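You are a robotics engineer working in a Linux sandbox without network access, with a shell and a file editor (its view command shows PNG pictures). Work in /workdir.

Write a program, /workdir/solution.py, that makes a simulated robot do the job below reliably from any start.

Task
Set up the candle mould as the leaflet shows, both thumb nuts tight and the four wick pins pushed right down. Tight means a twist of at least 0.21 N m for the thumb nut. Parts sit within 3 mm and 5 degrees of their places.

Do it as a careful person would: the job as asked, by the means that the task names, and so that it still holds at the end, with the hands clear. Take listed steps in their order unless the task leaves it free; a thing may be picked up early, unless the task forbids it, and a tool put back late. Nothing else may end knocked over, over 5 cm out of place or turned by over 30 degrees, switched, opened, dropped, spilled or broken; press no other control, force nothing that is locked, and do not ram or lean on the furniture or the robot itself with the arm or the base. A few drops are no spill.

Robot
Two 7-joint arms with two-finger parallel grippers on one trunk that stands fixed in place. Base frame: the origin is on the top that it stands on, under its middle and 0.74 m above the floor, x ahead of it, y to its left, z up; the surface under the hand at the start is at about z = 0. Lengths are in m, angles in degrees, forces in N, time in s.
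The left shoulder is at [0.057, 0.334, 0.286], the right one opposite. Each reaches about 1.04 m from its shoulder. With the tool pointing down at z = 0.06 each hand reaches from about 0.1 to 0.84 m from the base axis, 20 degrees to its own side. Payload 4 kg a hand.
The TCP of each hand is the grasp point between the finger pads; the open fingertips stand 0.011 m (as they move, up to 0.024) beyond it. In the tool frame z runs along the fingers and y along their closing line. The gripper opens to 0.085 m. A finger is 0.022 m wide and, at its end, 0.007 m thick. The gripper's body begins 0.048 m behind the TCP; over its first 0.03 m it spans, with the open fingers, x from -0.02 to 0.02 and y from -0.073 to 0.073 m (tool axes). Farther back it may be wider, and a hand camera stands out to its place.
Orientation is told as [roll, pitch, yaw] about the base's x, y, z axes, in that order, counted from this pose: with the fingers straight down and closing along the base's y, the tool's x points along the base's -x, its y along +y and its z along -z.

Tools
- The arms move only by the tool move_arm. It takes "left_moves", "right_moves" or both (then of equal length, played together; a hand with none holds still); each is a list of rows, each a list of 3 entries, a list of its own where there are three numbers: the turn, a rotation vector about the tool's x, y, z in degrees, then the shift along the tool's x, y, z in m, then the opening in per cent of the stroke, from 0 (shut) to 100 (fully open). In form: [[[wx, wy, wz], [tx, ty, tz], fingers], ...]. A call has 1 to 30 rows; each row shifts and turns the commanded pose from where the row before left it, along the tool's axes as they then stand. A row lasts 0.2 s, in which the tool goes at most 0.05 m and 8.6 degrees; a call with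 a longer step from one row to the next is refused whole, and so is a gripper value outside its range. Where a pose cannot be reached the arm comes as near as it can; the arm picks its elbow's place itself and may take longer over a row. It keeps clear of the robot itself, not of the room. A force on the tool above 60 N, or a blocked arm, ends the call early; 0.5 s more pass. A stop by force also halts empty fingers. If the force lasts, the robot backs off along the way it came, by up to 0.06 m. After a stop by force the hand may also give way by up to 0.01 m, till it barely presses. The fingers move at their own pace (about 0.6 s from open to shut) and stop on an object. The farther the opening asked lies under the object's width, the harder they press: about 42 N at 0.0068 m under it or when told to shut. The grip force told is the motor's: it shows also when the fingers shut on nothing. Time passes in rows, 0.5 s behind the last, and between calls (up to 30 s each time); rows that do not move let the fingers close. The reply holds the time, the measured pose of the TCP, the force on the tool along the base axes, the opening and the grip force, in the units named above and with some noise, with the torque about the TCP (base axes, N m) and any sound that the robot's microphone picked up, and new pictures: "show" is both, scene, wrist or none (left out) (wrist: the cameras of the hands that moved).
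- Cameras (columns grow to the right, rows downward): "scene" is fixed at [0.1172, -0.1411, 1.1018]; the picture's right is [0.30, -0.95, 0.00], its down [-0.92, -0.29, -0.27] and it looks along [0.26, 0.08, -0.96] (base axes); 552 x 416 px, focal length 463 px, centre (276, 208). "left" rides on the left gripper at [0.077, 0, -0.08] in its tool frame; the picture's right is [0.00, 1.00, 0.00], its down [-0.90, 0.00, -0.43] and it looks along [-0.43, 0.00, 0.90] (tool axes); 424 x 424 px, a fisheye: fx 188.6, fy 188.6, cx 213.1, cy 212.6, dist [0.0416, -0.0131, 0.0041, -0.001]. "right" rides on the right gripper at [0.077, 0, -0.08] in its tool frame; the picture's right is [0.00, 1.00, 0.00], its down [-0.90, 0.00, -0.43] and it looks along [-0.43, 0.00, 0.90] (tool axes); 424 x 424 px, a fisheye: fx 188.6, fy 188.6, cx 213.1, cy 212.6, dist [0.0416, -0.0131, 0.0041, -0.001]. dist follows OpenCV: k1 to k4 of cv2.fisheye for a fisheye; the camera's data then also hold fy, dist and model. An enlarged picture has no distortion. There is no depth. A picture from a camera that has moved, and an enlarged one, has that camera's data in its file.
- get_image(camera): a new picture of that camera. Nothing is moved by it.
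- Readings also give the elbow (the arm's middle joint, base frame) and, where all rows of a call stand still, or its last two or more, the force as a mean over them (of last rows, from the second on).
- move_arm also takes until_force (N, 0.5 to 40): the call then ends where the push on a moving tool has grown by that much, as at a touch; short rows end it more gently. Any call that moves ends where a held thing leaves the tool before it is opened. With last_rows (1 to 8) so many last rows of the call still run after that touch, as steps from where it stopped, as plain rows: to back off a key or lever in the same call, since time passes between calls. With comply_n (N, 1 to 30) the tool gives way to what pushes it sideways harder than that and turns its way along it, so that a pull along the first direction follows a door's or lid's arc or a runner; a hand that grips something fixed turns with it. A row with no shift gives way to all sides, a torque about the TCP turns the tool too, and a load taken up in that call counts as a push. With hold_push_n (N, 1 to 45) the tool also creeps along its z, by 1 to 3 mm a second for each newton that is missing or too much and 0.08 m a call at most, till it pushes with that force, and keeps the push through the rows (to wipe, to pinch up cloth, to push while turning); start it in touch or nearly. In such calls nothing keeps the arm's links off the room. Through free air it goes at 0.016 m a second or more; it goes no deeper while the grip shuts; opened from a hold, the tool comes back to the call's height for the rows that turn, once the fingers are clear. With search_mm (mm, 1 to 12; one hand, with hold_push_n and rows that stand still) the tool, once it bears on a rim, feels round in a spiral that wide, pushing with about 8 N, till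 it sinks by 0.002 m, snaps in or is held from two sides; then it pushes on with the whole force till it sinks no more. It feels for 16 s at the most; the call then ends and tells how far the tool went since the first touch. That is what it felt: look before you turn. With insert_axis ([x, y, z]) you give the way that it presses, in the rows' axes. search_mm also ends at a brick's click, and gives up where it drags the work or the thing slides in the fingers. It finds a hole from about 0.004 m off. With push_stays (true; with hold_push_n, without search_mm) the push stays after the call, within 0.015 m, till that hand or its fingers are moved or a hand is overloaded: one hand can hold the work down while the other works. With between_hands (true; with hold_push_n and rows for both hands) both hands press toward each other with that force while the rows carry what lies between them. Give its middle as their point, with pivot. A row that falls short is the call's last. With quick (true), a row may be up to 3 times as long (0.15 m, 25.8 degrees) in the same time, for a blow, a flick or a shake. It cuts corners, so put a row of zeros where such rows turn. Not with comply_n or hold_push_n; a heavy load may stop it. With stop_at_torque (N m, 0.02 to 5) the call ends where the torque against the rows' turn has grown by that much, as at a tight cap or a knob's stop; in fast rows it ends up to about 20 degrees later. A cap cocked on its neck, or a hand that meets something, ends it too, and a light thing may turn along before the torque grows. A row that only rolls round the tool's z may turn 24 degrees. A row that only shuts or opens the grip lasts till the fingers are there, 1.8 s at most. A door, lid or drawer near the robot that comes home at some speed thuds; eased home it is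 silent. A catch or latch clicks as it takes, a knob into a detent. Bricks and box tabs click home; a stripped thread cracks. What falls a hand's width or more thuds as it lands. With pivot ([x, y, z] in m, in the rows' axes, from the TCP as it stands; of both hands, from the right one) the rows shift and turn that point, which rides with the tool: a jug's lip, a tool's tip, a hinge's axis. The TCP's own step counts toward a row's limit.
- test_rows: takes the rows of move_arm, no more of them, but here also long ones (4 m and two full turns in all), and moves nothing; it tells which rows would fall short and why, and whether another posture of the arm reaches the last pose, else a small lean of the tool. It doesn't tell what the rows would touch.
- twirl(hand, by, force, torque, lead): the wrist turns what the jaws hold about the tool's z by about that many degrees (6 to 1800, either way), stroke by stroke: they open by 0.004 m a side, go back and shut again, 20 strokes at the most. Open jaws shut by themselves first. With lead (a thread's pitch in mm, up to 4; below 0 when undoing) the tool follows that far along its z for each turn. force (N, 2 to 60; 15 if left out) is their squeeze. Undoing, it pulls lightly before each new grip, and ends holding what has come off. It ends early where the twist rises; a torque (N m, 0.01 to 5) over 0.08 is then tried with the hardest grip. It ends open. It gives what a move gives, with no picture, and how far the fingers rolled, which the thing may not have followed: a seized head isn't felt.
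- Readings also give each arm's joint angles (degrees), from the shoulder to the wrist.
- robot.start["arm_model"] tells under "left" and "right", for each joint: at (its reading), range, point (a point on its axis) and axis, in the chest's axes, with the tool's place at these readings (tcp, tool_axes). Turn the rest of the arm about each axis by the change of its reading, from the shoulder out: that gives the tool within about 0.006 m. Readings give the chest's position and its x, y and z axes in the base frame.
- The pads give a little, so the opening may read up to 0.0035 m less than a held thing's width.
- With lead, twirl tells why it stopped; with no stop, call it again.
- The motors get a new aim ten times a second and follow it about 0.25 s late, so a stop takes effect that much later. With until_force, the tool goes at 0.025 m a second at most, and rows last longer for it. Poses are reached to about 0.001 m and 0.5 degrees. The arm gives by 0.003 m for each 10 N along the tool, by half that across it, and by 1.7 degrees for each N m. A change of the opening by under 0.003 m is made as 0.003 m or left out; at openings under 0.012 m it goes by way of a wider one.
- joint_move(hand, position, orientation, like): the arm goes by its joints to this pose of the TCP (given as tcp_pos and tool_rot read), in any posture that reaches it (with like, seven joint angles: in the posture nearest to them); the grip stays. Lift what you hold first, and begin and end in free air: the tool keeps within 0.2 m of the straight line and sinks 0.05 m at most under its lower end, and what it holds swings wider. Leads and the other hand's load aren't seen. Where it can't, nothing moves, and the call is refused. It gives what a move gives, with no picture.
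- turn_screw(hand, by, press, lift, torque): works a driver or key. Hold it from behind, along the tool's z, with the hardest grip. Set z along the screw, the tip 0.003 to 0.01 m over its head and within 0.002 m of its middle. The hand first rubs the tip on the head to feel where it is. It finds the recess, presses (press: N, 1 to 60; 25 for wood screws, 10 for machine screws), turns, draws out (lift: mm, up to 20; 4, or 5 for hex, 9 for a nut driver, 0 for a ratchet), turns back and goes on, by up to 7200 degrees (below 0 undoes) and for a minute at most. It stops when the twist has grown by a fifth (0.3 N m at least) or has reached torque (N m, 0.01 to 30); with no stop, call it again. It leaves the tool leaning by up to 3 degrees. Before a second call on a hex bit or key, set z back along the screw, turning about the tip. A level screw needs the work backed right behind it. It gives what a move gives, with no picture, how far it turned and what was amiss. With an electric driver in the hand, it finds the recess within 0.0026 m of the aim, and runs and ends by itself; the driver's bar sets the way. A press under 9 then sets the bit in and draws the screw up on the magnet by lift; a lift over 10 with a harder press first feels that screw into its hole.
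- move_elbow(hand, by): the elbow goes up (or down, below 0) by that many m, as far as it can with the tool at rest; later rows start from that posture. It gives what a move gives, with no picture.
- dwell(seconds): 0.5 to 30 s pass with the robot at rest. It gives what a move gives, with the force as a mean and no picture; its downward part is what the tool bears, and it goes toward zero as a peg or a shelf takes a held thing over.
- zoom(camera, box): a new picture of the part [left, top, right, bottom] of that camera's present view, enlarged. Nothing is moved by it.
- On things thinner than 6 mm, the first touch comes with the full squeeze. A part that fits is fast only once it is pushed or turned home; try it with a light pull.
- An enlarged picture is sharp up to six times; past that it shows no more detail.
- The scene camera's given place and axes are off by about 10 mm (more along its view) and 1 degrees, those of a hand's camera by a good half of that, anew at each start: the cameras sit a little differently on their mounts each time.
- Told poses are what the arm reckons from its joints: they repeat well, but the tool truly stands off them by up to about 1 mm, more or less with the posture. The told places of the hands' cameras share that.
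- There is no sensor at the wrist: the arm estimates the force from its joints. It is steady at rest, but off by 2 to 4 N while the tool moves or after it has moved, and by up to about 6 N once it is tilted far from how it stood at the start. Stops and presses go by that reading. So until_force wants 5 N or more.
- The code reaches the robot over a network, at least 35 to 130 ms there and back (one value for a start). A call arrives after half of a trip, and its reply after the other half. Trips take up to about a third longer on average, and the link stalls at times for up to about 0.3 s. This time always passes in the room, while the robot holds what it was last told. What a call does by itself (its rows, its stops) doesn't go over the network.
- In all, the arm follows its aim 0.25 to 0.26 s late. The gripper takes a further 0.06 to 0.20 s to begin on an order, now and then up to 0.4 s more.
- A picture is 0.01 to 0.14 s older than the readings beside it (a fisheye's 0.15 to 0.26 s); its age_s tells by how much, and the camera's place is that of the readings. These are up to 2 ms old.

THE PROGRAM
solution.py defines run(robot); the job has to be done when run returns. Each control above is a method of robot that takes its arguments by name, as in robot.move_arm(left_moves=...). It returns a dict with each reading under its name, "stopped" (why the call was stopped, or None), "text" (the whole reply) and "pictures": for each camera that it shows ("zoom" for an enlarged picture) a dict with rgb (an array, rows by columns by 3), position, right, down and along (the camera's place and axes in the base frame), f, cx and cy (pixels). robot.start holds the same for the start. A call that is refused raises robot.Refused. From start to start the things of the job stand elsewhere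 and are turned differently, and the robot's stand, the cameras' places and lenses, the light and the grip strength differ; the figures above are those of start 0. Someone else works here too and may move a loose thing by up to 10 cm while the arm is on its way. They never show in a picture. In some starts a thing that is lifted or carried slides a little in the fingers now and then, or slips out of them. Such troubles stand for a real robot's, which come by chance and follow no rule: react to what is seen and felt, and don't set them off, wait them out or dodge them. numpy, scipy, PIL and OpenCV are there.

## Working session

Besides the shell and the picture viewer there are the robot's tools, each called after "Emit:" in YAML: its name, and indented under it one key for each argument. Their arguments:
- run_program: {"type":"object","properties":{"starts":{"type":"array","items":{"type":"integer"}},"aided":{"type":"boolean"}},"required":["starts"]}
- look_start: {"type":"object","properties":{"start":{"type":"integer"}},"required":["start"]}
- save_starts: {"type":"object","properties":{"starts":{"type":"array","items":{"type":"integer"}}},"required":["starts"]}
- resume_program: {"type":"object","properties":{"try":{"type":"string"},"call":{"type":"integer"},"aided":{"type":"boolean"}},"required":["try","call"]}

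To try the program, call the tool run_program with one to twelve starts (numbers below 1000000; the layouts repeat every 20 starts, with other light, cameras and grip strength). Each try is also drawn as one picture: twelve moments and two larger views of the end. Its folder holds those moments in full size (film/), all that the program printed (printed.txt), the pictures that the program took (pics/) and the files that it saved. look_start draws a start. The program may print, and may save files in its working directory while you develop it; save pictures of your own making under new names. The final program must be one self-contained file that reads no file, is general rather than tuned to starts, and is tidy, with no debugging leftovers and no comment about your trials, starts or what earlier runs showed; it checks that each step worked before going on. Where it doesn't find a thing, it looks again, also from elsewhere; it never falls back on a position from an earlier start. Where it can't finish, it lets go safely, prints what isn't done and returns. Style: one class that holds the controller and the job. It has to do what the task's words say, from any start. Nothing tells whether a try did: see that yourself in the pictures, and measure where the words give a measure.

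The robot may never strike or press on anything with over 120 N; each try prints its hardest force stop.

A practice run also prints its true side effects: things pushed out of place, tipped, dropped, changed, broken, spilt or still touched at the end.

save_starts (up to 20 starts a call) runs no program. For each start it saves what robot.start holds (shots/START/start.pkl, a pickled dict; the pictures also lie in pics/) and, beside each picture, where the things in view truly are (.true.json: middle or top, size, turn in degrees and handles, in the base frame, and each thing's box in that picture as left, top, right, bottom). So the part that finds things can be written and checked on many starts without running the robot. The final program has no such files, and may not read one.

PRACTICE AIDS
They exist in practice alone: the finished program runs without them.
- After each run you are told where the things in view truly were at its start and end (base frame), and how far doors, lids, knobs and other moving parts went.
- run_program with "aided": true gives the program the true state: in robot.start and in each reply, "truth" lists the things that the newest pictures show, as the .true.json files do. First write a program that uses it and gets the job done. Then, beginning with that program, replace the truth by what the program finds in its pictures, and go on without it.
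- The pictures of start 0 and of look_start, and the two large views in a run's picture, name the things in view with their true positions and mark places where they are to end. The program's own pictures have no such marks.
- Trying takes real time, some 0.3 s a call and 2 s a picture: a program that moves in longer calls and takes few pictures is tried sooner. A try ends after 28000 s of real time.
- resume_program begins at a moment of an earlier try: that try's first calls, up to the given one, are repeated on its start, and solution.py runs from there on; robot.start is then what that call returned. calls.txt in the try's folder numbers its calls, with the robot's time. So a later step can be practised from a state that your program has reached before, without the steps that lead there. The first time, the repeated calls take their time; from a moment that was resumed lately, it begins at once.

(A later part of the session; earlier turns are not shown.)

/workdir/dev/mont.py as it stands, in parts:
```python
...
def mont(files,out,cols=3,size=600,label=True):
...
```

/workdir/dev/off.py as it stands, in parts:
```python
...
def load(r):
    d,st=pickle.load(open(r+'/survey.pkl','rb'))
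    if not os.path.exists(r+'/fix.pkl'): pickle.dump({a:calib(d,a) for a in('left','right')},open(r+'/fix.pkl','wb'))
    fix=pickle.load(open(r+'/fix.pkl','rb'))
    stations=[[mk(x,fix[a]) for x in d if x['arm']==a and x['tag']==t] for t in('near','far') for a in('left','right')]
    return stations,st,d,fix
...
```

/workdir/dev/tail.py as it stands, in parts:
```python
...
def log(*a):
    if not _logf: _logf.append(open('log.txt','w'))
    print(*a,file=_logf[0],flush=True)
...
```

```bash
cd /workdir && head -30 runs/019_start133/log.txt | cut -c1-220; echo ......; grep -v '^      #' runs/019_start139/log.txt | head -60 | cut -c1-220; cat dev/t20.py dev/mock.py
```

```text
      #1 t4 move_ l  [249.4 190.  419.8] [  0.3 -10.2  -0.2] F[-1.7  0.6 -0.8] T[ -2 -16   1] w85.2 g0 
      #2 t6 move_ r  [ 250.3 -189.7  419.7] [  0.2 -10.1   0. ] F[1.1 0.2 1.5] T[ -3  19 -16] w85.2 g0 
!! first_look: RuntimeError there is no free way for the left arm
!! survey: RuntimeError there is no free way for the left arm
      #3 t17 joint r  [  63.7 -593.7  419.8] [   0.1    0.  -180. ] F[1.  0.3 2.2] T[  8   7 -15] w85.2 g0 
......
  calibrate 1s True [ 79.3   1.8 -84.5][-20.3 -20.1  88. ]
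  calibrate 1s True [ 70.3   3.9 -71.2][-19.5 -19.2  88.1]
  first_look 7s [440.6 -51.6   0. ][ 0.   0.  45.2]
!! travel: RuntimeError there is no free way for the left arm
  find_base 6s True [346.9 -77.8   0. ][ -0.   -0.  140.9]
  take_stock 21s 4 charts base [346.9 -77.8   0. ][ -0.   -0.  140.9] pla[ 300.9 -427.8]1.89 bar[440.7 -51.7]1.79 pin[ 591.5 -247.1]1.26 tub[ 10.1 100.3]1.91 tub[106.1 -10.8]1.81 tub[178.9  78.9]1.74 tub[210.4 144.5]1.70
!! travel: RuntimeError there is no free way for the left arm
!! travel: RuntimeError there is no free way for the left arm
  take_stock 9s 5 charts base [346.9 -77.8   0. ][ -0.   -0.  140.9] pla[ 300.9 -427.8]1.89 bar[440.7 -51.7]1.79 pin[ 591.5 -247.1]1.26 tub[ 10.1 100.3]1.91 tub[106.1 -10.8]1.81 tub[178.9  78.9]1.74 tub[210.4 144.5]1.70 
  suspects 3s pin True [ 619 -274] [ 564 -220] [ 634 -299] [ 578 -245] [ 604 -273] [ 548 -219] [ 138 -152] [ 606 -272] [ 576 -246] [ 188 -222]
    identify pin #78 at [ 563.7 -219.7  151.5] floor 0 cpu 4 [ 591.1 -246.2  151.5] lean 1 askew False m0.88 n57
    identify pin #82 at [ 633.8 -299.4  151.5] floor 0 cpu 4 [ 619.1 -274.7  151.5] lean 1 askew False m0.88 n78
  take_stock 2s 5 charts base [346.9 -77.8   0. ][ -0.   -0.  140.9] pla[ 300.9 -427.8]1.89 bar[440.7 -51.7]1.79 pin[ 591.5 -247.1]1.26 tub[ 10.1 100.3]1.91 tub[106.1 -10.8]1.81 tub[178.9  78.9]1.74 tub[210.4 144.5]1.70 
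  choose 2s right cost 5.6 pick 0.0 put 5.0 w33 tilt 0 plug at [161.4 -72.5   0. ] lean 0
    fit locate plug #86 [-0.7  3.4 -0.4][ 0. -0. -0.] m0.89 n324
    fit locate plug #89 [-0.3 -0.2 -0.3][-0. -0. -0.] m0.91 n289
    fit look_in_hand plug #96 [ 0.1 -0.1  0.1][-0.  -0.2 -0. ] m0.93 n255
    fit locate_base base #97 [ 0.8  0.1 -0. ][-0. -0.  0.] m0.80 n557
    fit locate_base base #100 [-0.2  0.4 -0. ][ 0.  -0.   0.2] m0.72 n206
    fit look_in_hand plug #103 [-0. -0. -0.][ 0.   0.1 -0. ] m0.87 n240
  line_up 0s plug [ 0.1 -0.4 11.4]
    fit look_in_hand plug #107 [-0.2  0.   0.1][ 0.1  1.  -0. ] m0.81 n224
  engage 0s plug nudge [-0. -0. -0.][ 0. -0.  0.] at [-0.1  0.3  3.1]
    fit look_in_hand plug #109 [ 0.1 -0.  -0.2][-0.  -0.4  0. ] m0.84 n201
  lower 0s plug[-0.1 -0.3 -0.6][-0.1  0.2  0.1]
    fit inspect plug #113 [ 0.2 -0.1 -1.1][-0.  0. -0.] m0.80 n270
  inspect 0s plug [ 0.2 -0.1 -1.1][-0.  0. -0.]
  install 4s =========== plug -90 done at call 113, t 184, real 450 cpu 76
  choose 2s right cost 0.7 pick 0.0 put 0.0 w33 tilt 0 plug at [342.3 248.5   0. ] lean 0
    fit locate plug #117 [-0.8  1.  -0.3][-0. -0.  0.] m0.83 n299
    fit locate plug #120 [-0.3 -0.1 -0.3][ 0. -0.  0.] m0.89 n278
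    fit look_in_hand plug #127 [-0.4 -0.1  0.2][-0.   0.4  0. ] m0.96 n262
    fit locate_base base #128 [ 0.3 -0.3 -0.2][ 0.  -0.  -0.3] m0.74 n623
    fit locate_base base #131 [-0.1  0.  -0.1][ 0.  -0.   0.2] m0.82 n333
    fit look_in_hand plug #134 [-0. -0.  0.][-0.  0.  0.] m0.86 n234
  line_up 0s plug [-0.5 -0.2 11.5]
    fit look_in_hand plug #140 [ 0.1  0.  -0.1][ 0.   0.1 -0. ] m0.85 n203
  engage 0s plug nudge [0. 0. 0.][0. 0. 0.] at [0.2 0.  1.8]
    fit look_in_hand plug #142 [ 0.  -0.  -0.1][-0.1  0.2  0. ] m0.88 n210
  lower 0s plug[ 0.2 -0.6 -0.7][-0.   0.2  0. ]
    fit inspect plug #146 [ 0.6 -0.2 -0.9][0.  0.1 0. ] m0.78 n268
  inspect 0s plug [ 0.6 -0.2 -0.9][0.  0.1 0. ]
  install 4s =========== plug -30 done at call 146, t 234, real 561 cpu 81
  choose 1s left cost 2.1 pick 0.0 put 0.0 w33 tilt 0 plug at [ 196.9 -237.2    0. ] lean 0
    fit locate plug #154 [-1.1 -0.5 -0.3][-0. -0. -0.] m0.82 n280
    fit locate plug #157 [ 0.5  0.2 -1.2][-0. -0.  0.] m0.88 n277
    fit look_in_hand plug #164 [-0.6 -0.   0.3][ 0.1  0.3 -0. ] m0.81 n225
    fit locate_base base #165 [-0.5  0.5 -0.3][ 0.   0.  -0.2] m0.73 n649
    fit locate_base base #168 [-0.  -0.  -0.3][-0.  0. -0.] m0.74 n313
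    fit look_in_hand plug #171 [ 0.1  0.  -0.1][-0.  0. -0.] m0.78 n214
  line_up 0s plug [-0.  -0.1 10.4]
    fit look_in_hand plug #174 [ 0.1  0.  -0.1][ 0.  -0.1 -0. ] m0.81 n204
  engage 0s plug nudge [ 0. -0.  0.][ 0. -0. -0.] at [ 0.2 -0.6  2.3]
    fit look_in_hand plug #176 [ 0.   0.  -0.1][-0.   0.6  0. ] m0.77 n184
  lower 0s plug[ 0.2 -0.1 -1.1][ 0.2  0.3 -0.1]
    fit inspect plug #180 [-0.5  1.  -1.1][ 0.  -0.1 -0. ] m0.79 n243
  inspect 0s plug [-0.5  1.  -1.1][ 0.  -0.1 -0. ]
  install 4s =========== plug 30 done at call 180, t 298, real 687 cpu 85
  choose 1s left cost 5.3 pick 0.0 put 5.0 w33 tilt 0 plug at [ 126.2 -138.9    0. ] lean 0
    fit locate plug #184 [-0.6 -0.7 -0.3][ 0. -0. -0.] m0.85 n290
# offline survey + plan on recorded charts: python dev/t20.py run...
exec(open('/workdir/dev/live.py').read())
def survey(run):
    d0=f'/workdir/runs/{run}/'; st=pickle.load(open(d0+'start.pkl','rb'))
    class R: start=st
    s=MouldSetter(R); first=int(sorted(glob.glob(d0+'state*'))[0][-8:-4])
    fs=[f for f in sorted(glob.glob(d0+'chart*')) if int(f[-8:-4])<=first]
    C=[load_chart(f) for f in fs[:2]]
    for kind, behind in (('bar', 0.0), ('base', 0.1)):
        t=find_things(C, kind, 1)
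        if t: thing=t[0]; s.bench = shift(*thing.pose[:2, 3]) @ spin(heading(thing.pose) % 180 - 90) @ shift(behind); s.wall = s.bench @ shift(x=0.17); break
    ok=False
    for f in fs[2:]:
        C.append(load_chart(f))
        if len(C)>=4 and (s.base is not None or s.find_base(C)):
            s.take_stock(C); miss=[k for k in SEATS if s.missing(k)]
            if not miss: ok=True; break
            if len(C)>4: print('  missing',miss,[(k,[np.rint(p[:2]*1000).astype(int).tolist() for p in s.suspects(C,k,True)[:5]]) for k in miss if k not in LONG])
    T=[Bag(kind=NAMES[t['name']],pose=shift(*t['centre'])) for t in st['truth'] if t['name'] in NAMES]
    err=' '.join(f"{t.kind[:3]}{min([apart(t.pose,u.pose) for u in T if u.kind==t.kind]+[.999])*1000:.0f}" for t in s.loose)
    print(run,len(C),len(fs),ok,'wall',round(heading(s.wall),1),'leaflet',s.leaflet is not None and (round(heading(s.leaflet),1),s.leaflet[:2,3]*1000),err,flush=True)
    return s
def cached(run):
    f=f'/tmp/sv_{run}.pkl'
    if not os.path.exists(f):
        s=survey(run); pickle.dump({k:v for k,v in s.__dict__.items() if k not in('robot',)},open(f,'wb'))
    s=MouldSetter.__new__(MouldSetter); s.__dict__.update(pickle.load(open(f,'rb'))); return s
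def tag(p): return f" {'T'*(p.spot is not None)}{p.arm.name[0]}{p.cost:.0f}"+(f"/{p.tilt}" if p.tilt else '')+(f"{p.thing.kind}{hub(p.thing)[:2,3]*1000}" if p.cost>14 or p.spot is not None else '')
def simulate(s,first=0):
    J={a.name:s.posture(a,s.home(a)) for a in s.arms}; s.joints=lambda a:J[a.name]; out=['']
    s.width=lambda a:a.opening
    def go(a,pose):
        o=s.arms[a is s.arms[0]]
        if not o.parked:
            aside = frame(s.bench[:3, :3]) @ shift(y=0.26 * o.side) @ spin(180); g=at_height(shift(*o.points[1]) @ aside @ DOWN, 0.42)
            go1(o,g); o.parked=True
        go1(a,pose); a.parked=False
    def go1(a,pose):
        s.tool=lambda a:s.forward(a,J[a.name])[0]
        try: r=s.route(a,pose,False); out[0]+='+'*(len(r)-1)
        except Trouble as e: out[0]+=f' NOWAY({a.name} {s.tool(a)[:3,3]*1000}->{pose[:3,3]*1000})'
        j=s.posture(a,pose)
        if j is not None: J[a.name]=j
    def fetch(p):
        out[0]+=tag(p); a=p.arm; a.opening=p.hold.width+12; go(a,s.hover(p.pick.tool)); J[a.name]=p.pick.joints
        t=p.thing; t.in_hand=inv(p.grasp); a.held=t; a.plan=p; a.opening=p.hold.width; s.loose=[x for x in s.loose if x is not t]
    def set_down(a,spot):
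        t=a.held; tool=s.holding(a,spot); go(a,s.hover(tool,tool[2,3]-underside(t.kind,spot))); t.pose=spot; a.held=None; s.loose.append(t)
    s.fetch=fetch; s.set_down=set_down; last=None
    for kind,x in STEPS[first:]:
        if kind!=last: out[0]+=' | '+kind[:3]; last=kind
        if (kind,x)==('tube',CELLS[0]): out[0]+='('; s.look_ahead(); out[0]+=')'
        try:
            a=s.take(kind,s.base@seat_pose(kind,x)); go(a,a.plan.put.above); a.held=None
        except Trouble as e:
            out[0]+=f' NONE({e})'
            for t in [t for t in s.loose if t.kind==kind][:1]: out[0]+=f'{t.pose[:2,3]*1000}'; s.loose=[u for u in s.loose if u is not t]
        s.built.append((kind,x))
    return out[0]
if __name__=='__main__':
    for run in sys.argv[1:]:
        s=cached(run); t=time.process_time(); print(run[-3:],simulate(s),f'{time.process_time()-t:.0f}s',flush=True)
# kinematic mock: exercises the job's code paths (no vision). python dev/mock.py run seed p_fail
exec(open('/workdir/dev/t20.py').read().split("if __name__")[0])
import copy,collections
run,seed,PF=sys.argv[1],int(sys.argv[2]),float(sys.argv[3]); rng=np.random.default_rng(seed)
s=cached(run); world=copy.deepcopy(s.loose); cnt=collections.Counter()
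class Robot:
    class Refused(Exception): pass
    def set(r,a,pose,joints=None):
        r.pose[a.name]=pose; j=joints if joints is not None else s.posture(a,pose)
        out={a.name+'_tcp_pos':pose[:3,3].tolist(),a.name+'_tool_rot':Rotation.from_matrix((pose@DOWN)[:3,:3]).as_euler('xyz',degrees=True).tolist(),'stopped':None,'text':''}
        if j is not None: out[a.name+'_joint angles']=np.degrees(j).tolist()
        return out
    def slip(r,a,out):
        if a.held and rng.random()<PF/3:
            t=a.held; out['stopped']='the held thing left the tool'; out[a.name+'_width']=0.
            rests=lying_poses(t.kind,37)[:6]+[np.eye(4)]*3+[upside_down(t.kind)]*3*(t.kind in('plug','nut')) if t.kind not in LONG else [spin(80)]
            if t.kind=='pin': rests=rests[:6]
            spots=s.open_spots(t.kind,[rests[rng.integers(len(rests))]],(s.tool(a),),()); p=spots[rng.integers(4)]
            print('SLIP',t.kind,p[:2,3]*1000,lean(p)); fallen.append(Bag(kind=t.kind,pose=p,askew=False))
        return out
    def move_arm(r,**k):
        a=s.arms['right_moves' in k]; pose=s.tool(a); rows=k[a.name+'_moves']; assert 0<len(rows)<=30
        for w,t,f in rows:
            assert norm(w)<8.6 and norm(t)<=.05 and 0<=f<=100,(w,t,f); pose=pose@frame(turn(np.radians(w)),t)
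        if s.placed and a.held and 'until_force' in k and rng.random()<PF*2: pose=shift(z=.008)@pose
        if 'hold_push_n' in k: pose=at_height(pose,.197)
        out=r.set(a,pose); w=f*.85
        if f==0: w=a.held.width if a.held else sys._getframe(4).f_locals['hold'].width if sys._getframe(4).f_code.co_name=='close_in' else 0
        out[a.name+'_width']=w*MM; return out
    def joint_move(r,hand,position,orientation,like):
        if rng.random()<PF/3: raise r.Refused('x')
        a=s.arms[hand=='right']; ro,p,y=orientation
        return r.slip(a,r.set(a,shift(*position)@spin(y,p,ro)@DOWN,np.radians(like)))
    def dwell(r,seconds): return dict(stopped=None)
    def twirl(r,hand,by,**k):
        r.n=getattr(r,'n',0)+1
        return {'stopped':None,'text':'rose to the torque asked for'*(r.n%4!=1),'fingers rolled':3 if r.n%4==0 else 300,hand+'_width':.044}
fallen=[]; R=Robot(); R.pose={}; s.robot=R
for a in s.arms: s.now.update(R.set(a,s.home(a)))
def measure(views,parts,pivot,sigmas,spans=None,screens=()):
    who=sys._getframe(1).f_code.co_name; cnt[who]+=1; assert len(sigmas)==6
    if who=='inspect' and parts[0][0] is SHAPES['nut']: pivot=shift(z=-.006)@pivot
    return Bag(pose=pivot,match=.1 if rng.random()<PF/3 else .9,count=200)
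def view(a,box=None):
    assert box is None or (min(box)>=0 and max(box)<=424),box
s.view=view
s.chart=lambda a: Bag(whole=Bag(tool=s.tool(a)))
def identify(view,kind,place,floor,screens):
    cnt['identify']+=1
    for t in list(fallen):
        if t.kind==kind and norm(hub(t)[:2,3]-place[:2])<.03: fallen.remove(t); t.askew=False; return t
def find_things(charts,kind,count,known=()):
    out=[t for t in fallen if t.kind==kind]; [fallen.remove(t) for t in out]; return out
def suspects(charts,kind,anywhere):
    if not [t for t in fallen if t.kind==kind]:
        print('  re-add',kind); fallen.append(copy.deepcopy(next(t for t in world if t.kind==kind and all(apart(t.pose,u.pose)>.01 for u in s.loose))))
    return [hub(t)[:3,3] for t in fallen if t.kind==kind]
fm=s.find_missing
def find_missing(charts,kind): suspects(charts,kind,0); fm(charts,kind)
s.suspects=suspects; s.find_missing=find_missing; s.find_base=lambda c:True; s.survey=lambda:None
import traceback
ch=s.choose
def choose(*a):
    t=time.process_time(); p=ch(*a); print(tag(p),f'lean {lean(p.thing.pose):.0f}'*(lean(p.thing.pose)>5),f'[{time.process_time()-t:.0f}s]'*(time.process_time()-t>10),end='',flush=True); return p
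s.choose=choose
for n in ('install','seek','look_ahead'):
    def g(*a,f=getattr(s,n)):
        try: return f(*a)
        except Trouble as e: print('\n!!',a[:2],e); raise
        except Exception: traceback.print_exc(); raise
    setattr(s,n,g)
s.work(); print('\nbuilt',len(s.built),dict(cnt))
```

```bash
cd /workdir && ls runs | tr '\n' ' '; python - <<'E'
import re,glob
for f in sorted(glob.glob('/workdir/runs/01[6-9]*/log.txt')):
    L=open(f).read().split('\n'); last=''
    for i,l in enumerate(L):
        if l.startswith('  choose'): first=True
        m=re.match(r'\s+fit look_in_hand (\w+) #(\d+) \[(.*?)\]\[(.*?)\] m(\S+) n(\d+)',l)
        if m:
            p=[float(x) for x in m[3].split()]; r=[float(x) for x in m[4].split()]
            if m[1]!='pin' and (abs(p[0])>1.5 or abs(p[2])>1.5 or abs(r[1])>2.5): print(f[14:26],'FIRST' if first else '     ',l.strip())
            first=False
E
```

```text
002_start0 003_start0 004_start0 005_start14 005_start3 006_start14 007_start14 008_start14 009_start14 010_start13 010_start19 010_start7 010_start9 011_start20 011_start21 011_start24 011_start29 011_start34 011_start35 011_start36 011_start37 011_start38 011_start39 012_start100 012_start101 012_start113 013_start100 013_start101 013_start113 014_start113 015_start113 016_start106 016_start110 016_start111 016_start118 017_start120 017_start121 017_start122 017_start123 017_start124 017_start125 017_start126 017_start127 017_start128 017_start129 017_start130 017_start131 018_start132 018_start133 018_start134 018_start135 018_start136 018_start138 018_start139 018_start146 018_start149 019_start132 019_start133 019_start135 019_start136 019_start137 019_start138 019_start139 019_start146 019_start149 017_start120       fit look_in_hand tube #219 [-3.1 -0.3  1.9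][-0.2  2.   0. ] m0.51 n110
017_start120       fit look_in_hand tube #219 [-3.1 -0.3  1.9][-0.2  2.   0. ] m0.51 n110
017_start120       fit look_in_hand tube #226 [-3.2 -0.2  2. ][-0.2  2.   0. ] m0.65 n139
017_start120       fit look_in_hand tube #259 [-2.8 -0.1  1.9][ 0.2  1.9 -0. ] m0.69 n132
017_start120       fit look_in_hand tube #265 [ 2.9 -0.3 -1.9][-0.2 -1.5  0. ] m0.95 n177
017_start120       fit look_in_hand tube #283 [-3.3 -0.8  2.7][ 0.2  2.  -0. ] m0.63 n134
017_start120       fit look_in_hand tube #290 [ 3.1 -0.2 -2.1][-0.2 -1.9  0. ] m0.81 n161
017_start120       fit look_in_hand tube #293 [-1.9 -0.   1. ][-0.1  2.8 -0. ] m0.67 n133
017_start120       fit look_in_hand tube #295 [ 2.1 -0.1 -1. ][-0.1 -0.7  0. ] m0.75 n145
017_start120       fit look_in_hand tube #315 [-2.5 -0.1  1.7][-0.2  1.9  0. ] m0.75 n158
017_start120       fit look_in_hand bar #439 [-0.4  0.1  2.3][ 0.  -1.2 -0. ] m0.74 n139
017_start120       fit look_in_hand bar #453 [ 2.2  0.1 -1.4][-0.   0.6  0.1] m0.82 n153
017_start121       fit look_in_hand tube #245 [ 2.4  0.5 -2.5][0.3 1.3 0. ] m0.61 n123
017_start121       fit look_in_hand tube #276 [-1.7  0.   1. ][0.1 2.7 0. ] m0.63 n129
017_start121       fit look_in_hand tube #294 [-2.9  0.3  1.1][-0.1  1.9 -0. ] m0.65 n128
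017_start121       fit look_in_hand tube #301 [ 2.8  0.1 -1.4][ 0.2 -1.8 -0. ] m0.83 n160
017_start121       fit look_in_hand tube #305 [-1.8  0.2  1. ][ 0.2  2.6 -0. ] m0.61 n121
017_start121       fit look_in_hand tube #325 [-2.   0.6  1.1][ 0.1  1.6 -0. ] m0.66 n131
017_start121       fit look_in_hand tube #332 [ 2.6 -0.2 -1.2][ 0.1 -1.8  0. ] m0.84 n171
017_start121       fit look_in_hand spacer #432 [-3.  -0.1  4.3][ 0.1  4.2 -0. ] m0.64 n94
017_start121       fit look_in_hand bar #460 [-2.2  0.   0.8][-0.  -0.2 -0.1] m0.70 n131
017_start121       fit look_in_hand bar #472 [ 3.1  0.2 -1.4][-0.   0.3  0.2] m0.85 n152
017_start121       fit look_in_hand bar #475 [-2.  -0.   0.7][-0.  -0.6 -0.1] m0.75 n137
017_start121       fit look_in_hand bar #484 [ 2.7  0.  -0.8][0.  0.1 0.1] m0.84 n147
017_start121       fit look_in_hand bar #487 [-1.9  0.   1.1][-0.  -1.  -0.1] m0.73 n132
017_start121       fit look_in_hand bar #490 [ 2.2 -0.   0. ][ 0.   0.7 -0. ] m0.83 n151
017_start123       fit look_in_hand tube #229 [-2.7 -0.6  1.9][ 0.5  2.2 -0. ] m0.56 n121
017_start123       fit look_in_hand tube #229 [-2.7 -0.6  1.9][ 0.5  2.2 -0. ] m0.56 n121
017_start123       fit look_in_hand tube #236 [ 3.9 -0.3 -3. ][-0.5  2.4 -0. ] m0.62 n133
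017_start123       fit look_in_hand tube #242 [-2.7 -0.3  0.1][ 0.1  3.3 -0. ] m0.55 n112
017_start123       fit look_in_hand tube #242 [-0.9  0.1  0.1][-0.3  5.9  0. ] m0.49 n95
017_start123       fit look_in_hand tube #245 [-5.4 -0.9  2.3][ 0.5  2.3 -0.1] m0.64 n129
017_start123       fit look_in_hand tube #280 [-2.3 -0.   1.4][-0.4  1.7  0. ] m0.76 n151
017_start123       fit look_in_hand tube #310 [-3.  -0.2  1.6][-0.5  2.1  0. ] m0.76 n166
017_start123       fit look_in_hand tube #340 [-3.  -0.2  0.9][-0.1  2.1  0. ] m0.81 n162
017_start123       fit look_in_hand tube #347 [ 2.2 -0.1 -0.6][-0.1 -1.9  0. ] m0.95 n188
017_start123       fit look_in_hand tube #351 [-1.8 -0.   0.9][ 0.1  1.7 -0. ] m0.80 n165
017_start123       fit look_in_hand nut #630 [ 0.2 -0.1 -0.6][-0.2 -5.9  0. ] m0.94 n131
017_start124       fit look_in_hand bar #205 [1.8 0.1 0.6][0.  0.1 0.2] m0.84 n157
017_start124       fit look_in_hand tube #231 [-2.8 -0.3  1.7][0.  1.8 0. ] m0.71 n149
017_start124       fit look_in_hand tube #258 [-2.9 -0.1  1.9][-0.2  2.2  0. ] m0.77 n158
017_start124       fit look_in_hand tube #269 [ 3.  -0.3 -2. ][ 0.5 -1.8  0. ] m0.90 n182
017_start124       fit look_in_hand tube #271 [-2.8  0.   1.8][-0.2  2.4  0. ] m0.80 n163
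017_start124       fit look_in_hand tube #322 [-2.7 -0.1  1.4][ 0.1  1.5 -0. ] m0.80 n190
017_start124       fit look_in_hand tube #333 [ 3.6 -0.2 -3.7][ 0.2  0.5 -0. ] m0.47 n111
017_start124       fit look_in_hand tube #333 [ 4.  -0.3 -4.1][0.1 0.6 0. ] m0.46 n110
017_start124       fit look_in_hand tube #335 [ 5.2 -0.4 -5.2][0.1 0.9 0.1] m0.45 n110
017_start124       fit look_in_hand tube #335 [ 6.8 -0.1 -6.6][-0.3  1.3  0.1] m0.43 n103
017_start124       fit look_in_hand plate #372 [0.5 0.1 0. ][-0.  -8.8  0.2] m0.81 n256
017_start124       fit look_in_hand plate #428 [-0.4 -0.   2.5][ 0.1  4.2 -0.2] m0.82 n245
017_start125       fit look_in_hand plug #142 [ 2.   1.3 -2.7][ 0.  -3.2  0. ] m0.56 n170
017_start125       fit look_in_hand plug #142 [ 2.   1.3 -2.7][ 0.  -3.2  0. ] m0.56 n170
017_start125       fit look_in_hand plug #231 [-1.7 -0.4  1.5][-0.3 -0.9  0.1] m0.64 n204
017_start125       fit look_in_hand tube #293 [-2.6 -0.3  2.7][-0.3  1.9  0. ] m0.71 n135
017_start125       fit look_in_hand tube #320 [-3.  -0.1  2. ][-0.1  2.   0. ] m0.63 n116
017_start125       fit look_in_hand tube #356 [-1.  -0.1  0.4][-0.2  3.3  0. ] m0.68 n138
017_start125       fit look_in_hand tube #383 [-3.2 -0.4  2. ][-0.3  1.9  0. ] m0.65 n123
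017_start125       fit look_in_hand nut #534 [-1.6  0.   1.6][ 0.  -1.4  0. ] m0.93 n125
017_start125       fit look_in_hand nut #580 [-1.5 -0.   1.6][ 0.2 -1.1 -0. ] m0.94 n131
017_start126       fit look_in_hand plug #286 [ 0.2 -0.6  1.9][-0.2 -0.9  0. ] m0.71 n219
017_start128       fit look_in_hand plug #245 [-1.2  1.1  1.2][-1.1  3.9 -0. ] m0.47 n147
017_start128       fit look_in_hand plug #245 [-1.4  1.2  1.3][-0.8  4.2 -0. ] m0.47 n143
017_start128       fit look_in_hand plug #252 [-0.8  0.7  1. ][-1.3  2.9  0. ] m0.41 n130
017_start128       fit look_in_hand plug #252 [ 4.5  0.4 -5.9][ 0.3 10.   0. ] m0.51 n156
017_start128       fit look_in_hand tube #278 [-2.8  0.2  2.1][-0.1  2.2  0. ] m0.74 n155
017_start128       fit look_in_hand tube #324 [-2.8 -0.2  1.7][ 0.   1.9 -0. ] m0.64 n137
017_start128       fit look_in_hand tube #326 [ 1.8  0.1 -0.7][ 0.4  1.6 -0. ] m0.70 n152
017_start128       fit look_in_hand tube #352 [-2.7  0.1  1.9][0.  1.9 0. ] m0.71 n151
017_start131       fit look_in_hand plug #109 [ 3.6 -0.3 -6. ][ 0. -2. -0.] m0.28 n84
017_start131       fit look_in_hand plug #109 [ 4.  -0.3 -6.1][ 0.2 -4.  -0. ] m0.32 n97
017_start131       fit look_in_hand plug #116 [ 1.7 -1.5 -3.9][ 0.3 -3.2 -0. ] m0.55 n165
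017_start131       fit look_in_hand plug #116 [ 3.4 -0.3 -5.8][ 0.1  8.5 -0. ] m0.40 n118
017_start131       fit look_in_hand plug #122 [-2.9 -0.   3.9][ 0.3 -2.4 -0. ] m0.28 n84
017_start131       fit look_in_hand plug #122 [  8.2  -0.3 -10. ][ 0.1  6.  -0. ] m0.38 n117
017_start131       fit look_in_hand plug #124 [-1.9 -0.3  0.5][-0.1 -0.1 -0. ] m0.27 n83
017_start131       fit look_in_hand plug #124 [-5.1 -0.5  3.9][ 0.3 -3.6 -0. ] m0.31 n94
017_start131       fit look_in_hand plug #142 [ 1.4 -1.3 -3.8][ 0.3 -2.8  0. ] m0.52 n158
017_start131       fit look_in_hand plug #142 [ 1.4 -1.3 -3.8][ 0.3 -2.8  0. ] m0.52 n158
017_start131       fit look_in_hand plug #149 [ 0.9 -0.5 -2.4][ 0.3 -2.9  0. ] m0.26 n77
017_start131       fit look_in_hand plug #149 [  9.3  -0.  -11.4][-0.1  6.5 -0. ] m0.46 n143
017_start131       fit look_in_hand plug #155 [ 7.6 -0.3 -8. ][0.2 9.2 0. ] m0.31 n94
017_start131       fit look_in_hand plug #157 [ 8.2  0.1 -7.8][  0.1 -15.6  -0. ] m0.31 n90
017_start131       fit look_in_hand plug #175 [ 0.1 -0.3 -2.1][-0.   3.2  0. ] m0.29 n87
017_start131       fit look_in_hand plug #175 [ 0.1 -0.3 -2.1][-0.   3.2  0. ] m0.29 n87
017_start131       fit look_in_hand plug #182 [-2.4 -1.1  1.5][0.8 3.7 0. ] m0.49 n147
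017_start131       fit look_in_hand plug #182 [-2.4 -1.1  1.5][0.8 3.7 0. ] m0.49 n147
017_start131       fit look_in_hand plug #188 [ 0.5 -0.2 -2.3][0.1 2.3 0. ] m0.33 n103
017_start131       fit look_in_hand plug #188 [ 8.2  0.  -7.2][ -0.1 -14.9  -0. ] m0.33 n98
017_start131       fit look_in_hand tube #208 [-2.4  0.2  1.5][-0.7  2.3  0. ] m0.67 n136
017_start131       fit look_in_hand tube #247 [-2.6 -0.4  1.4][ 0.2  1.8 -0. ] m0.73 n155
017_start131       fit look_in_hand tube #250 [ 2.3 -0.  -1.7][-0.1 -1.9  0. ] m0.91 n192
017_start131       fit look_in_hand tube #270 [-2.7  0.1  1.4][-0.2  2.   0. ] m0.75 n164
017_start131       fit look_in_hand spacer #366 [-0.9  0.1 -2.8][ 0.2  4.1 -0. ] m0.18 n24
017_start131       fit look_in_hand spacer #366 [ 3.8 -0.3 11. ][-0.   8.1  0. ] m0.14 n20
017_start131       fit look_in_hand spacer #370 [-3.8 -0.3 -0.7][0.  0.6 0. ] m0.17 n23
017_start131       fit look_in_hand spacer #370 [ 0.1  0.2 14.9][-0.   6.4  0. ] m0.12 n18
017_start131       fit look_in_hand spacer #376 [-0.4  0.  -3.4][ 0.  4. -0.] m0.18 n23
017_start131       fit look_in_hand spacer #376 [ 5.6  0.2 11.4][0.  6.7 0. ] m0.12 n17
017_start131       fit look_in_hand spacer #379 [-3.7 -0.4 -0.7][0.1 0.3 0. ] m0.19 n26
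017_start131       fit look_in_hand spacer #379 [-0.2  0.  -6.3][-0.1 -2.8 -0. ] m0.18 n24
017_start131       fit look_in_hand spacer #386 [-0.6  0.1 -3.5][ 0.   3.7 -0. ] m0.19 n25
017_start131       fit look_in_hand spacer #386 [ 3.6 -0.2 13.4][-0.1 13.4  0. ] m0.14 n19
017_start131       fit look_in_hand spacer #389 [-3.3 -0.4 -0.9][0.  0.2 0. ] m0.18 n24
017_start131       fit look_in_hand spacer #389 [ 0.3 -0.  -6.6][-0.1 -3.1  0. ] m0.17 n23
017_start131       fit look_in_hand spacer #393 [-0.5  0.  -3.4][0.  3.5 0. ] m0.18 n23
017_start131       fit look_in_hand spacer #393 [ 2.7  0.1 14.7][-0.1 14.1 -0. ] m0.14 n20
017_start131       fit look_in_hand spacer #396 [ 8.8 -0.6  6.1][-0.4  0.2  0. ] m0.28 n42
018_start139       fit look_in_hand plug #113 [-0.4 -0.  -0.2][ 0.1  3.4 -0. ] m0.68 n184
018_start139       fit look_in_hand plug #113 [-0.4  0.  -0.3][ 0.   3.5 -0. ] m0.70 n188
018_start139       fit look_in_hand plug #113 [-0.4  0.  -0.3][ 0.   3.5 -0. ] m0.70 n188
019_start132       fit look_in_hand plate #351 [ 0.4  0.  -0. ][ 0.  -4.7  0. ] m0.76 n222
019_start137 FIRST fit look_in_hand tube #371 [-0.7  0.   0.6][-0.   3.7  0. ] m0.30 n63
019_start137       fit look_in_hand tube #371 [3.6 0.  3.4][-0.  -1.3  0. ] m0.84 n185
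019_start139       fit look_in_hand plate #508 [0.1 0.1 2.4][-0.1 -0.1  0.2] m0.89 n319
019_start146 FIRST fit look_in_hand nut #719 [-1.7 -0.   1.7][ 0.2 -0.2 -0.1] m0.84 n103
```

```bash
cd /workdir && for r in 019_start132 019_start137 019_start146; do echo $r; grep -E 'pin' runs/$r/log.txt | grep -E 'look_in_hand|line_up|engage|lower|inspect 0s|!!' | cut -c1-130 | head -42; done
```

```text
019_start132
    fit look_in_hand pin #621 [ 0.7 -0.   0. ][0.4 0.6 0. ] m0.62 n101
    fit look_in_hand pin #621 [ 0.7 -0.   0. ][0.4 0.7 0. ] m0.61 n97
    fit look_in_hand pin #621 [ 0.7 -0.   0. ][0.4 0.7 0. ] m0.61 n97
    fit look_in_hand pin #625 [ 0.6  0.1 -0.6][ 0.4 -1.5 -0. ] m0.70 n116
    fit look_in_hand pin #625 [-0.8  0.1  0.9][ 0.5  2.5 -0. ] m0.68 n105
    fit look_in_hand pin #625 [-0.   0.1  0.1][ 0.4  0.2 -0. ] m0.70 n104
  line_up 0s pin [ -0.4  -0.8 138.6]
    fit look_in_hand pin #631 [-0.9  0.   1.1][-0.1  2.1 -0. ] m0.77 n121
  engage 0s pin nudge [0. 0. 0.][-0. -0. -0.] at [  2.    5.9 128. ]
    fit look_in_hand pin #634 [-0.1  0.  -0.2][-0.   1.8  0. ] m0.61 n44
    fit look_in_hand pin #634 [-3.2 -0.   2.8][-0.  -0.7  0. ] m0.77 n43
  lower 0s pin[ 5.   0.5 -3.6][ 0.1 -0.7  0.2]
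  inspect 0s pin [ 0.8 -0.1  0.2][0.1 0.1 0. ]
    fit look_in_hand pin #658 [ 0.1  0.  -0.8][ 0.8 -0.6  0. ] m0.72 n117
    fit look_in_hand pin #658 [ 0.1  0.  -0.8][ 0.8 -0.6  0. ] m0.69 n112
    fit look_in_hand pin #658 [ 0.1  0.  -0.8][ 0.8 -0.6  0. ] m0.69 n112
    fit look_in_hand pin #662 [-0.1  0.   0.1][0.  0.3 0. ] m0.72 n118
    fit look_in_hand pin #662 [-0.9  0.   1.1][0.1 2.6 0. ] m0.72 n109
    fit look_in_hand pin #662 [-0.9  0.   1.1][0.1 2.6 0. ] m0.72 n109
  line_up 0s pin [  0.   -0.1 137.7]
    fit look_in_hand pin #665 [-0.6 -0.   0.6][-0.1  1.4 -0. ] m0.71 n112
    fit look_in_hand pin #665 [-0.6 -0.   0.6][-0.1  1.4 -0. ] m0.70 n107
    fit look_in_hand pin #665 [-0.6 -0.   0.6][-0.1  1.4 -0. ] m0.70 n107
  engage 0s pin nudge [-0.  0.  0.][-0.  0.  0.] at [  0.3   2.2 128.4]
    fit look_in_hand pin #668 [-0.6  0.1  0.3][0.  1.7 0. ] m0.58 n43
    fit look_in_hand pin #668 [-3.4  0.   3. ][-0.  -0.7  0. ] m0.72 n39
    fit look_in_hand pin #668 [-3.4  0.   3. ][-0.  -0.6  0. ] m0.74 n39
  lower 0s pin[ 4.8  0.5 -3.4][ 0.2 -0.6  0.2]
  inspect 0s pin [ 0.7 -0.2  1. ][0.  0.1 0. ]
    fit look_in_hand pin #692 [-0.7 -0.   0.8][0.7 1.  0. ] m0.76 n122
    fit look_in_hand pin #696 [-0.   0.1  0. ][ 0. -0. -0.] m0.72 n113
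    fit look_in_hand pin #696 [ 1.   0.  -1.1][-0.1 -2.7 -0. ] m0.69 n109
    fit look_in_hand pin #696 [ 1.   0.  -1.1][-0.1 -2.7 -0. ] m0.69 n109
  line_up 0s pin [  0.3  -0.  138.1]
    fit look_in_hand pin #699 [ 0.6  0.  -0.8][-0.2  0.1  0. ] m0.68 n108
    fit look_in_hand pin #699 [ 0.6  0.  -0.8][-0.2  0.1  0. ] m0.67 n102
    fit look_in_hand pin #699 [ 0.6  0.  -0.8][-0.2  0.1  0. ] m0.67 n102
  engage 0s pin nudge [0. 0. 0.][-0.  0. -0.] at [  0.2  -0.  129.6]
    fit look_in_hand pin #702 [-0.4  0.   0.2][ 0.3  1.2 -0. ] m0.65 n53
    fit look_in_hand pin #702 [-2.9  0.   2.7][ 0.3 -0.2 -0. ] m0.67 n47
    fit look_in_hand pin #702 [-3.  -0.   2.8][ 0.2  0.1 -0. ] m0.57 n46
  lower 0s pin[-4.5  0.9 -0.2][-0.1  1.3  0.1]
019_start137
    fit look_in_hand pin #647 [ 1.9 -0.1 -0.1][ 0.6 -1.5  0. ] m0.79 n125
    fit look_in_hand pin #651 [-0. -0.  0.][ 0.   0.3 -0. ] m0.77 n120
  line_up 0s pin [ -0.4   0.1 137.8]
    fit look_in_hand pin #654 [-0.2  0.   0.2][0.  0.5 0. ] m0.75 n115
    fit look_in_hand pin #654 [-0.1  0.   0.2][0.  0.5 0. ] m0.72 n109
    fit look_in_hand pin #654 [-0.1  0.   0.2][0.  0.5 0. ] m0.72 n109
  engage 0s pin nudge [-0.  0. -0.][-0.  0. -0.] at [ -0.    1.4 128.3]
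    fit look_in_hand pin #657 [-0.1  0.   0.2][-0.   0.1  0. ] m0.67 n42
    fit look_in_hand pin #657 [-0.1  0.   0.2][-0.   0.1  0. ] m0.67 n44
    fit look_in_hand pin #657 [ 0.1 -0.  -0. ][-0.  -0.4  0. ] m0.71 n42
  lower 0s pin[-3.   1.2 -0.4][ 0.2  0.6 -0.3]
  inspect 0s pin [ 0.9 -0.5  1. ][0.1 0.1 0. ]
    fit look_in_hand pin #681 [-0.1 -0.1 -0.2][ 0.5 -0.8 -0. ] m0.80 n132
    fit look_in_hand pin #685 [-0.  -0.1 -0. ][-0.   0.3 -0. ] m0.79 n118
  line_up 0s pin [  0.1   0.2 137.8]
    fit look_in_hand pin #688 [-0.  0.  0.][-0.   0.3  0. ] m0.77 n118
  engage 0s pin nudge [-0.  0.  0.][ 0.  0. -0.] at [ -0.1   0.4 129.2]
    fit look_in_hand pin #691 [-0.3  0.1  0.3][-0.1  0.1  0. ] m0.65 n40
    fit look_in_hand pin #691 [-0.2  0.1  0.2][-0.1 -0.1  0. ] m0.67 n42
    fit look_in_hand pin #691 [-0.1  0.   0.1][-0.1 -0.   0. ] m0.67 n37
  lower 0s pin[-1.5 -0.   0. ][-0.2  0.2  0. ]
  inspect 0s pin [ 0.5 -0.3  1.4][ 0.1  0.1 -0. ]
    fit look_in_hand pin #715 [-0.3 -0.1  1. ][0.3 0.6 0. ] m0.77 n116
    fit look_in_hand pin #719 [ 0.2  0.  -0.1][-0.1 -0.8  0. ] m0.76 n114
  line_up 0s pin [  0.8   0.5 138.1]
    fit look_in_hand pin #725 [ 0.1 -0.  -0.2][-0.2  0.9 -0. ] m0.76 n116
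  engage 0s pin nudge [-0.  0.  0.][ 0. -0. -0.] at [  0.9   0.3 129. ]
    fit look_in_hand pin #728 [ 0.1 -0.1 -0.2][ 0.1  0.3 -0. ] m0.65 n45
    fit look_in_hand pin #728 [ 0.1 -0.1 -0.3][ 0.1  0.3 -0. ] m0.62 n48
    fit look_in_hand pin #728 [-2.8 -0.1  2. ][ 0.3  7.3 -0. ] m0.40 n30
  lower 0s pin[-3.8 -0.5  0.6][-0.2  0.8 -0. ]
  inspect 0s pin [-0.2 -1.4  1.3][ 0.2 -0.   0. ]
    fit look_in_hand pin #752 [ 0.8 -0.2  0. ][-0.5 -0.3 -0. ] m0.77 n119
    fit look_in_hand pin #756 [ 0.1 -0.1 -0.1][-0.   0.3 -0. ] m0.78 n118
  line_up 0s pin [ -0.5  -0.6 137.9]
    fit look_in_hand pin #762 [ 0.2 -0.  -0.2][ 0.1 -0.7  0. ] m0.80 n121
  engage 0s pin nudge [0. 0. 0.][0. 0. 0.] at [ -0.1   1.5 129.7]
    fit look_in_hand pin #765 [ 0.  -0.1 -0.1][-0.  -0.1 -0. ] m0.61 n36
    fit look_in_hand pin #765 [ 0. -0. -0.][-0.  -0.2 -0. ] m0.66 n38
    fit look_in_hand pin #765 [-1.7  0.   1.7][-0.1  7.9  0. ] m0.62 n36
  lower 0s pin[-0.3 -0.4  0.6][ 0.2 -0.3 -0.1]
  inspect 0s pin [-1.3  0.   0.6][ 0.1 -0.1 -0. ]
019_start146
    fit look_in_hand pin #813 [ 0.5  0.  -0.5][-0.8 -1.1 -0. ] m0.74 n120
    fit look_in_hand pin #813 [ 0.5  0.  -0.6][-0.8 -1.1 -0. ] m0.73 n111
    fit look_in_hand pin #813 [6.6 0.4 6.6][-0.6 -6.2  0. ] m0.56 n63
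    fit look_in_hand pin #817 [-0.2  0.   0.1][-0.   0.2  0. ] m0.75 n119
  line_up 0s pin [  0.2  -0.3 137.9]
    fit look_in_hand pin #822 [ 0.2  0.  -0.2][ 0.3 -0.9  0. ] m0.72 n119
    fit look_in_hand pin #822 [ 0.2 -0.  -0.2][ 0.3 -0.9  0. ] m0.72 n117
    fit look_in_hand pin #822 [ 0.2 -0.  -0.2][ 0.3 -0.9  0. ] m0.72 n117
  engage 0s pin nudge [0. 0. 0.][ 0.  0. -0.] at [  0.5   1.8 128.8]
    fit look_in_hand pin #825 [-0.5  0.   0.6][-0.   1.1  0. ] m0.57 n39
    fit look_in_hand pin #825 [-1.4 -0.   1.5][-0.   0.1  0. ] m0.49 n29
    fit look_in_hand pin #825 [-1.9 -0.1  2. ][-0.  -0.3 -0. ] m0.49 n24
  lower 0s pin[-1.5 -1.4 -0.3][-0.2  0.8  0.2]
  inspect 0s pin [-0.3 -0.7  2. ][ 0.2 -0.1 -0. ]
    fit look_in_hand pin #853 [-0.8  0.1  0.9][ 0.9  1.6 -0. ] m0.69 n113
    fit look_in_hand pin #853 [-0.8  0.1  0.9][ 0.9  1.6 -0. ] m0.70 n108
    fit look_in_hand pin #853 [-0.8  0.1  0.9][ 0.9  1.6 -0. ] m0.70 n108
    fit look_in_hand pin #857 [-0.4 -0.   0.5][-0.   1.4  0. ] m0.77 n126
  line_up 0s pin [  0.2  -0.1 137.8]
    fit look_in_hand pin #863 [-0.6 -0.   0.7][-0.2  0.7  0. ] m0.70 n113
    fit look_in_hand pin #863 [ 0.1 -0.   0. ][-0.2 -1.8  0. ] m0.74 n118
    fit look_in_hand pin #863 [-0.4 -0.   0.5][-0.2 -0.3  0. ] m0.74 n103
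    fit look_in_hand pin #866 [-0.2 -0.1  0.2][-0.2  0.2  0. ] m0.75 n124
  line_up 0s pin [ -0.3   0.4 137.7]
    fit look_in_hand pin #871 [-0.3 -0.   0.3][-0.1  0.4  0. ] m0.72 n119
    fit look_in_hand pin #871 [-0.2  0.   0.2][-0.1  0.3  0. ] m0.72 n116
    fit look_in_hand pin #871 [-0.2  0.   0.2][-0.1  0.4  0. ] m0.70 n97
    fit look_in_hand pin #874 [-0.1  0.  -0. ][-0.   0.2 -0. ] m0.67 n110
    fit look_in_hand pin #874 [-0.7  0.   0.4][-0.1  2.1  0. ] m0.70 n108
    fit look_in_hand pin #874 [-0.1  0.   0. ][-0.   0.2 -0. ] m0.67 n102
  line_up 0s pin [ -0.1  -0.3 138.6]
    fit look_in_hand pin #878 [-0.6 -0.   0.6][-0.1  0.8  0. ] m0.70 n114
    fit look_in_hand pin #878 [-0.5 -0.   0.5][-0.1  0.7  0. ] m0.71 n110
    fit look_in_hand pin #878 [-0.5 -0.   0.5][-0.1  0.8  0. ] m0.70 n95
  engage 1s pin nudge [ 5.1 -0.1  0. ][-0. -0.  0.] at [  1.    2.3 131.2]
    fit look_in_hand pin #880 [-0.5 -0.1  0.7][-0.  -0.3  0. ] m0.70 n116
    fit look_in_hand pin #880 [-0.5 -0.1  0.7][-0.  -0.3  0. ] m0.71 n111
    fit look_in_hand pin #880 [-0.4 -0.1  0.6][-0.  -0.3  0. ] m0.72 n102
    fit look_in_hand pin #882 [-0.1 -0.   0.2][-0.3 -0.5  0. ] m0.68 n111
    fit look_in_hand pin #882 [-0.1 -0.   0.3][-0.3 -0.5  0. ] m0.69 n107
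    fit look_in_hand pin #882 [-0.1 -0.   0.2][-0.2 -0.6  0. ] m0.69 n94
    fit look_in_hand pin #885 [-0.1 -0.1  0.5][-0.1 -1.3  0. ] m0.70 n114
```

```bash
cd /workdir && cat dev/mont.py; ls runs/019_start146/f08[5-9]*; python - <<'E'
exec(open('/workdir/dev/live.py').read())
sys.path.insert(0,'/workdir/dev'); from mont import mont
ims=[]
for f in ['019_start146/f0853','019_start146/f0863','019_start146/f0878','019_start132/f0621','019_start132/f0625','019_start132/f0634']:
    vs,parts,pivot,res,scr=pickle.load(open('runs/'+f+'.pkl','rb')); im=vs[0]['pic']['rgb']; print(im.shape,vs[0]['pic']['f'])
    ims.append(((im[:,:,::-1]/255.)**.7*255).astype(np.uint8))
mont(ims,'v/a.png',3,560)
E
```

```text
import sys,cv2,numpy as np
def mont(files,out,cols=3,size=600,label=True):
    ims=[]
    for f in files:
        im=cv2.imread(f) if isinstance(f,str) else f
        s=size/max(im.shape[:2]); im=cv2.resize(im,None,fx=s,fy=s,interpolation=cv2.INTER_CUBIC if s>1 else cv2.INTER_AREA)
        c=np.zeros((size,size,3),np.uint8); c[:min(size,im.shape[0]),:min(size,im.shape[1])]=im[:size,:size]
        if label and isinstance(f,str): cv2.putText(c,f.split('/')[-1][:-4],(4,16),0,0.5,(0,255,0),1)
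        ims.append(c)
    while len(ims)%cols: ims.append(np.zeros_like(ims[0]))
    cv2.imwrite(out,np.vstack([np.hstack(ims[i:i+cols]) for i in range(0,len(ims),cols)]))
if __name__=='__main__':
    mont(sys.argv[3:],'/workdir/v/a.png',int(sys.argv[1]),int(sys.argv[2]))
runs/019_start146/f0853.jpg
runs/019_start146/f0853.pkl
runs/019_start146/f0854.jpg
runs/019_start146/f0857.jpg
runs/019_start146/f0863.jpg
runs/019_start146/f0866.jpg
runs/019_start146/f0871.jpg
runs/019_start146/f0874.jpg
runs/019_start146/f0874.pkl
runs/019_start146/f0878.jpg
runs/019_start146/f0878.pkl
runs/019_start146/f0880.jpg
runs/019_start146/f0882.jpg
runs/019_start146/f0882.pkl
runs/019_start146/f0885.jpg
runs/019_start146/f0885.pkl
runs/019_start146/f0888.jpg
runs/019_start146/f0888.pkl
runs/019_start146/f0894.jpg
runs/019_start146/f0895.jpg
runs/019_start146/f0898.jpg
runs/019_start146/f0898.pkl
(424, 424, 3) 625.6Traceback (most recent call last):
  File "<stdin>", line 5, in <module>
FileNotFoundError: [Errno 2] No such file or directory: 'runs/019_start146/f0863.pkl'
```

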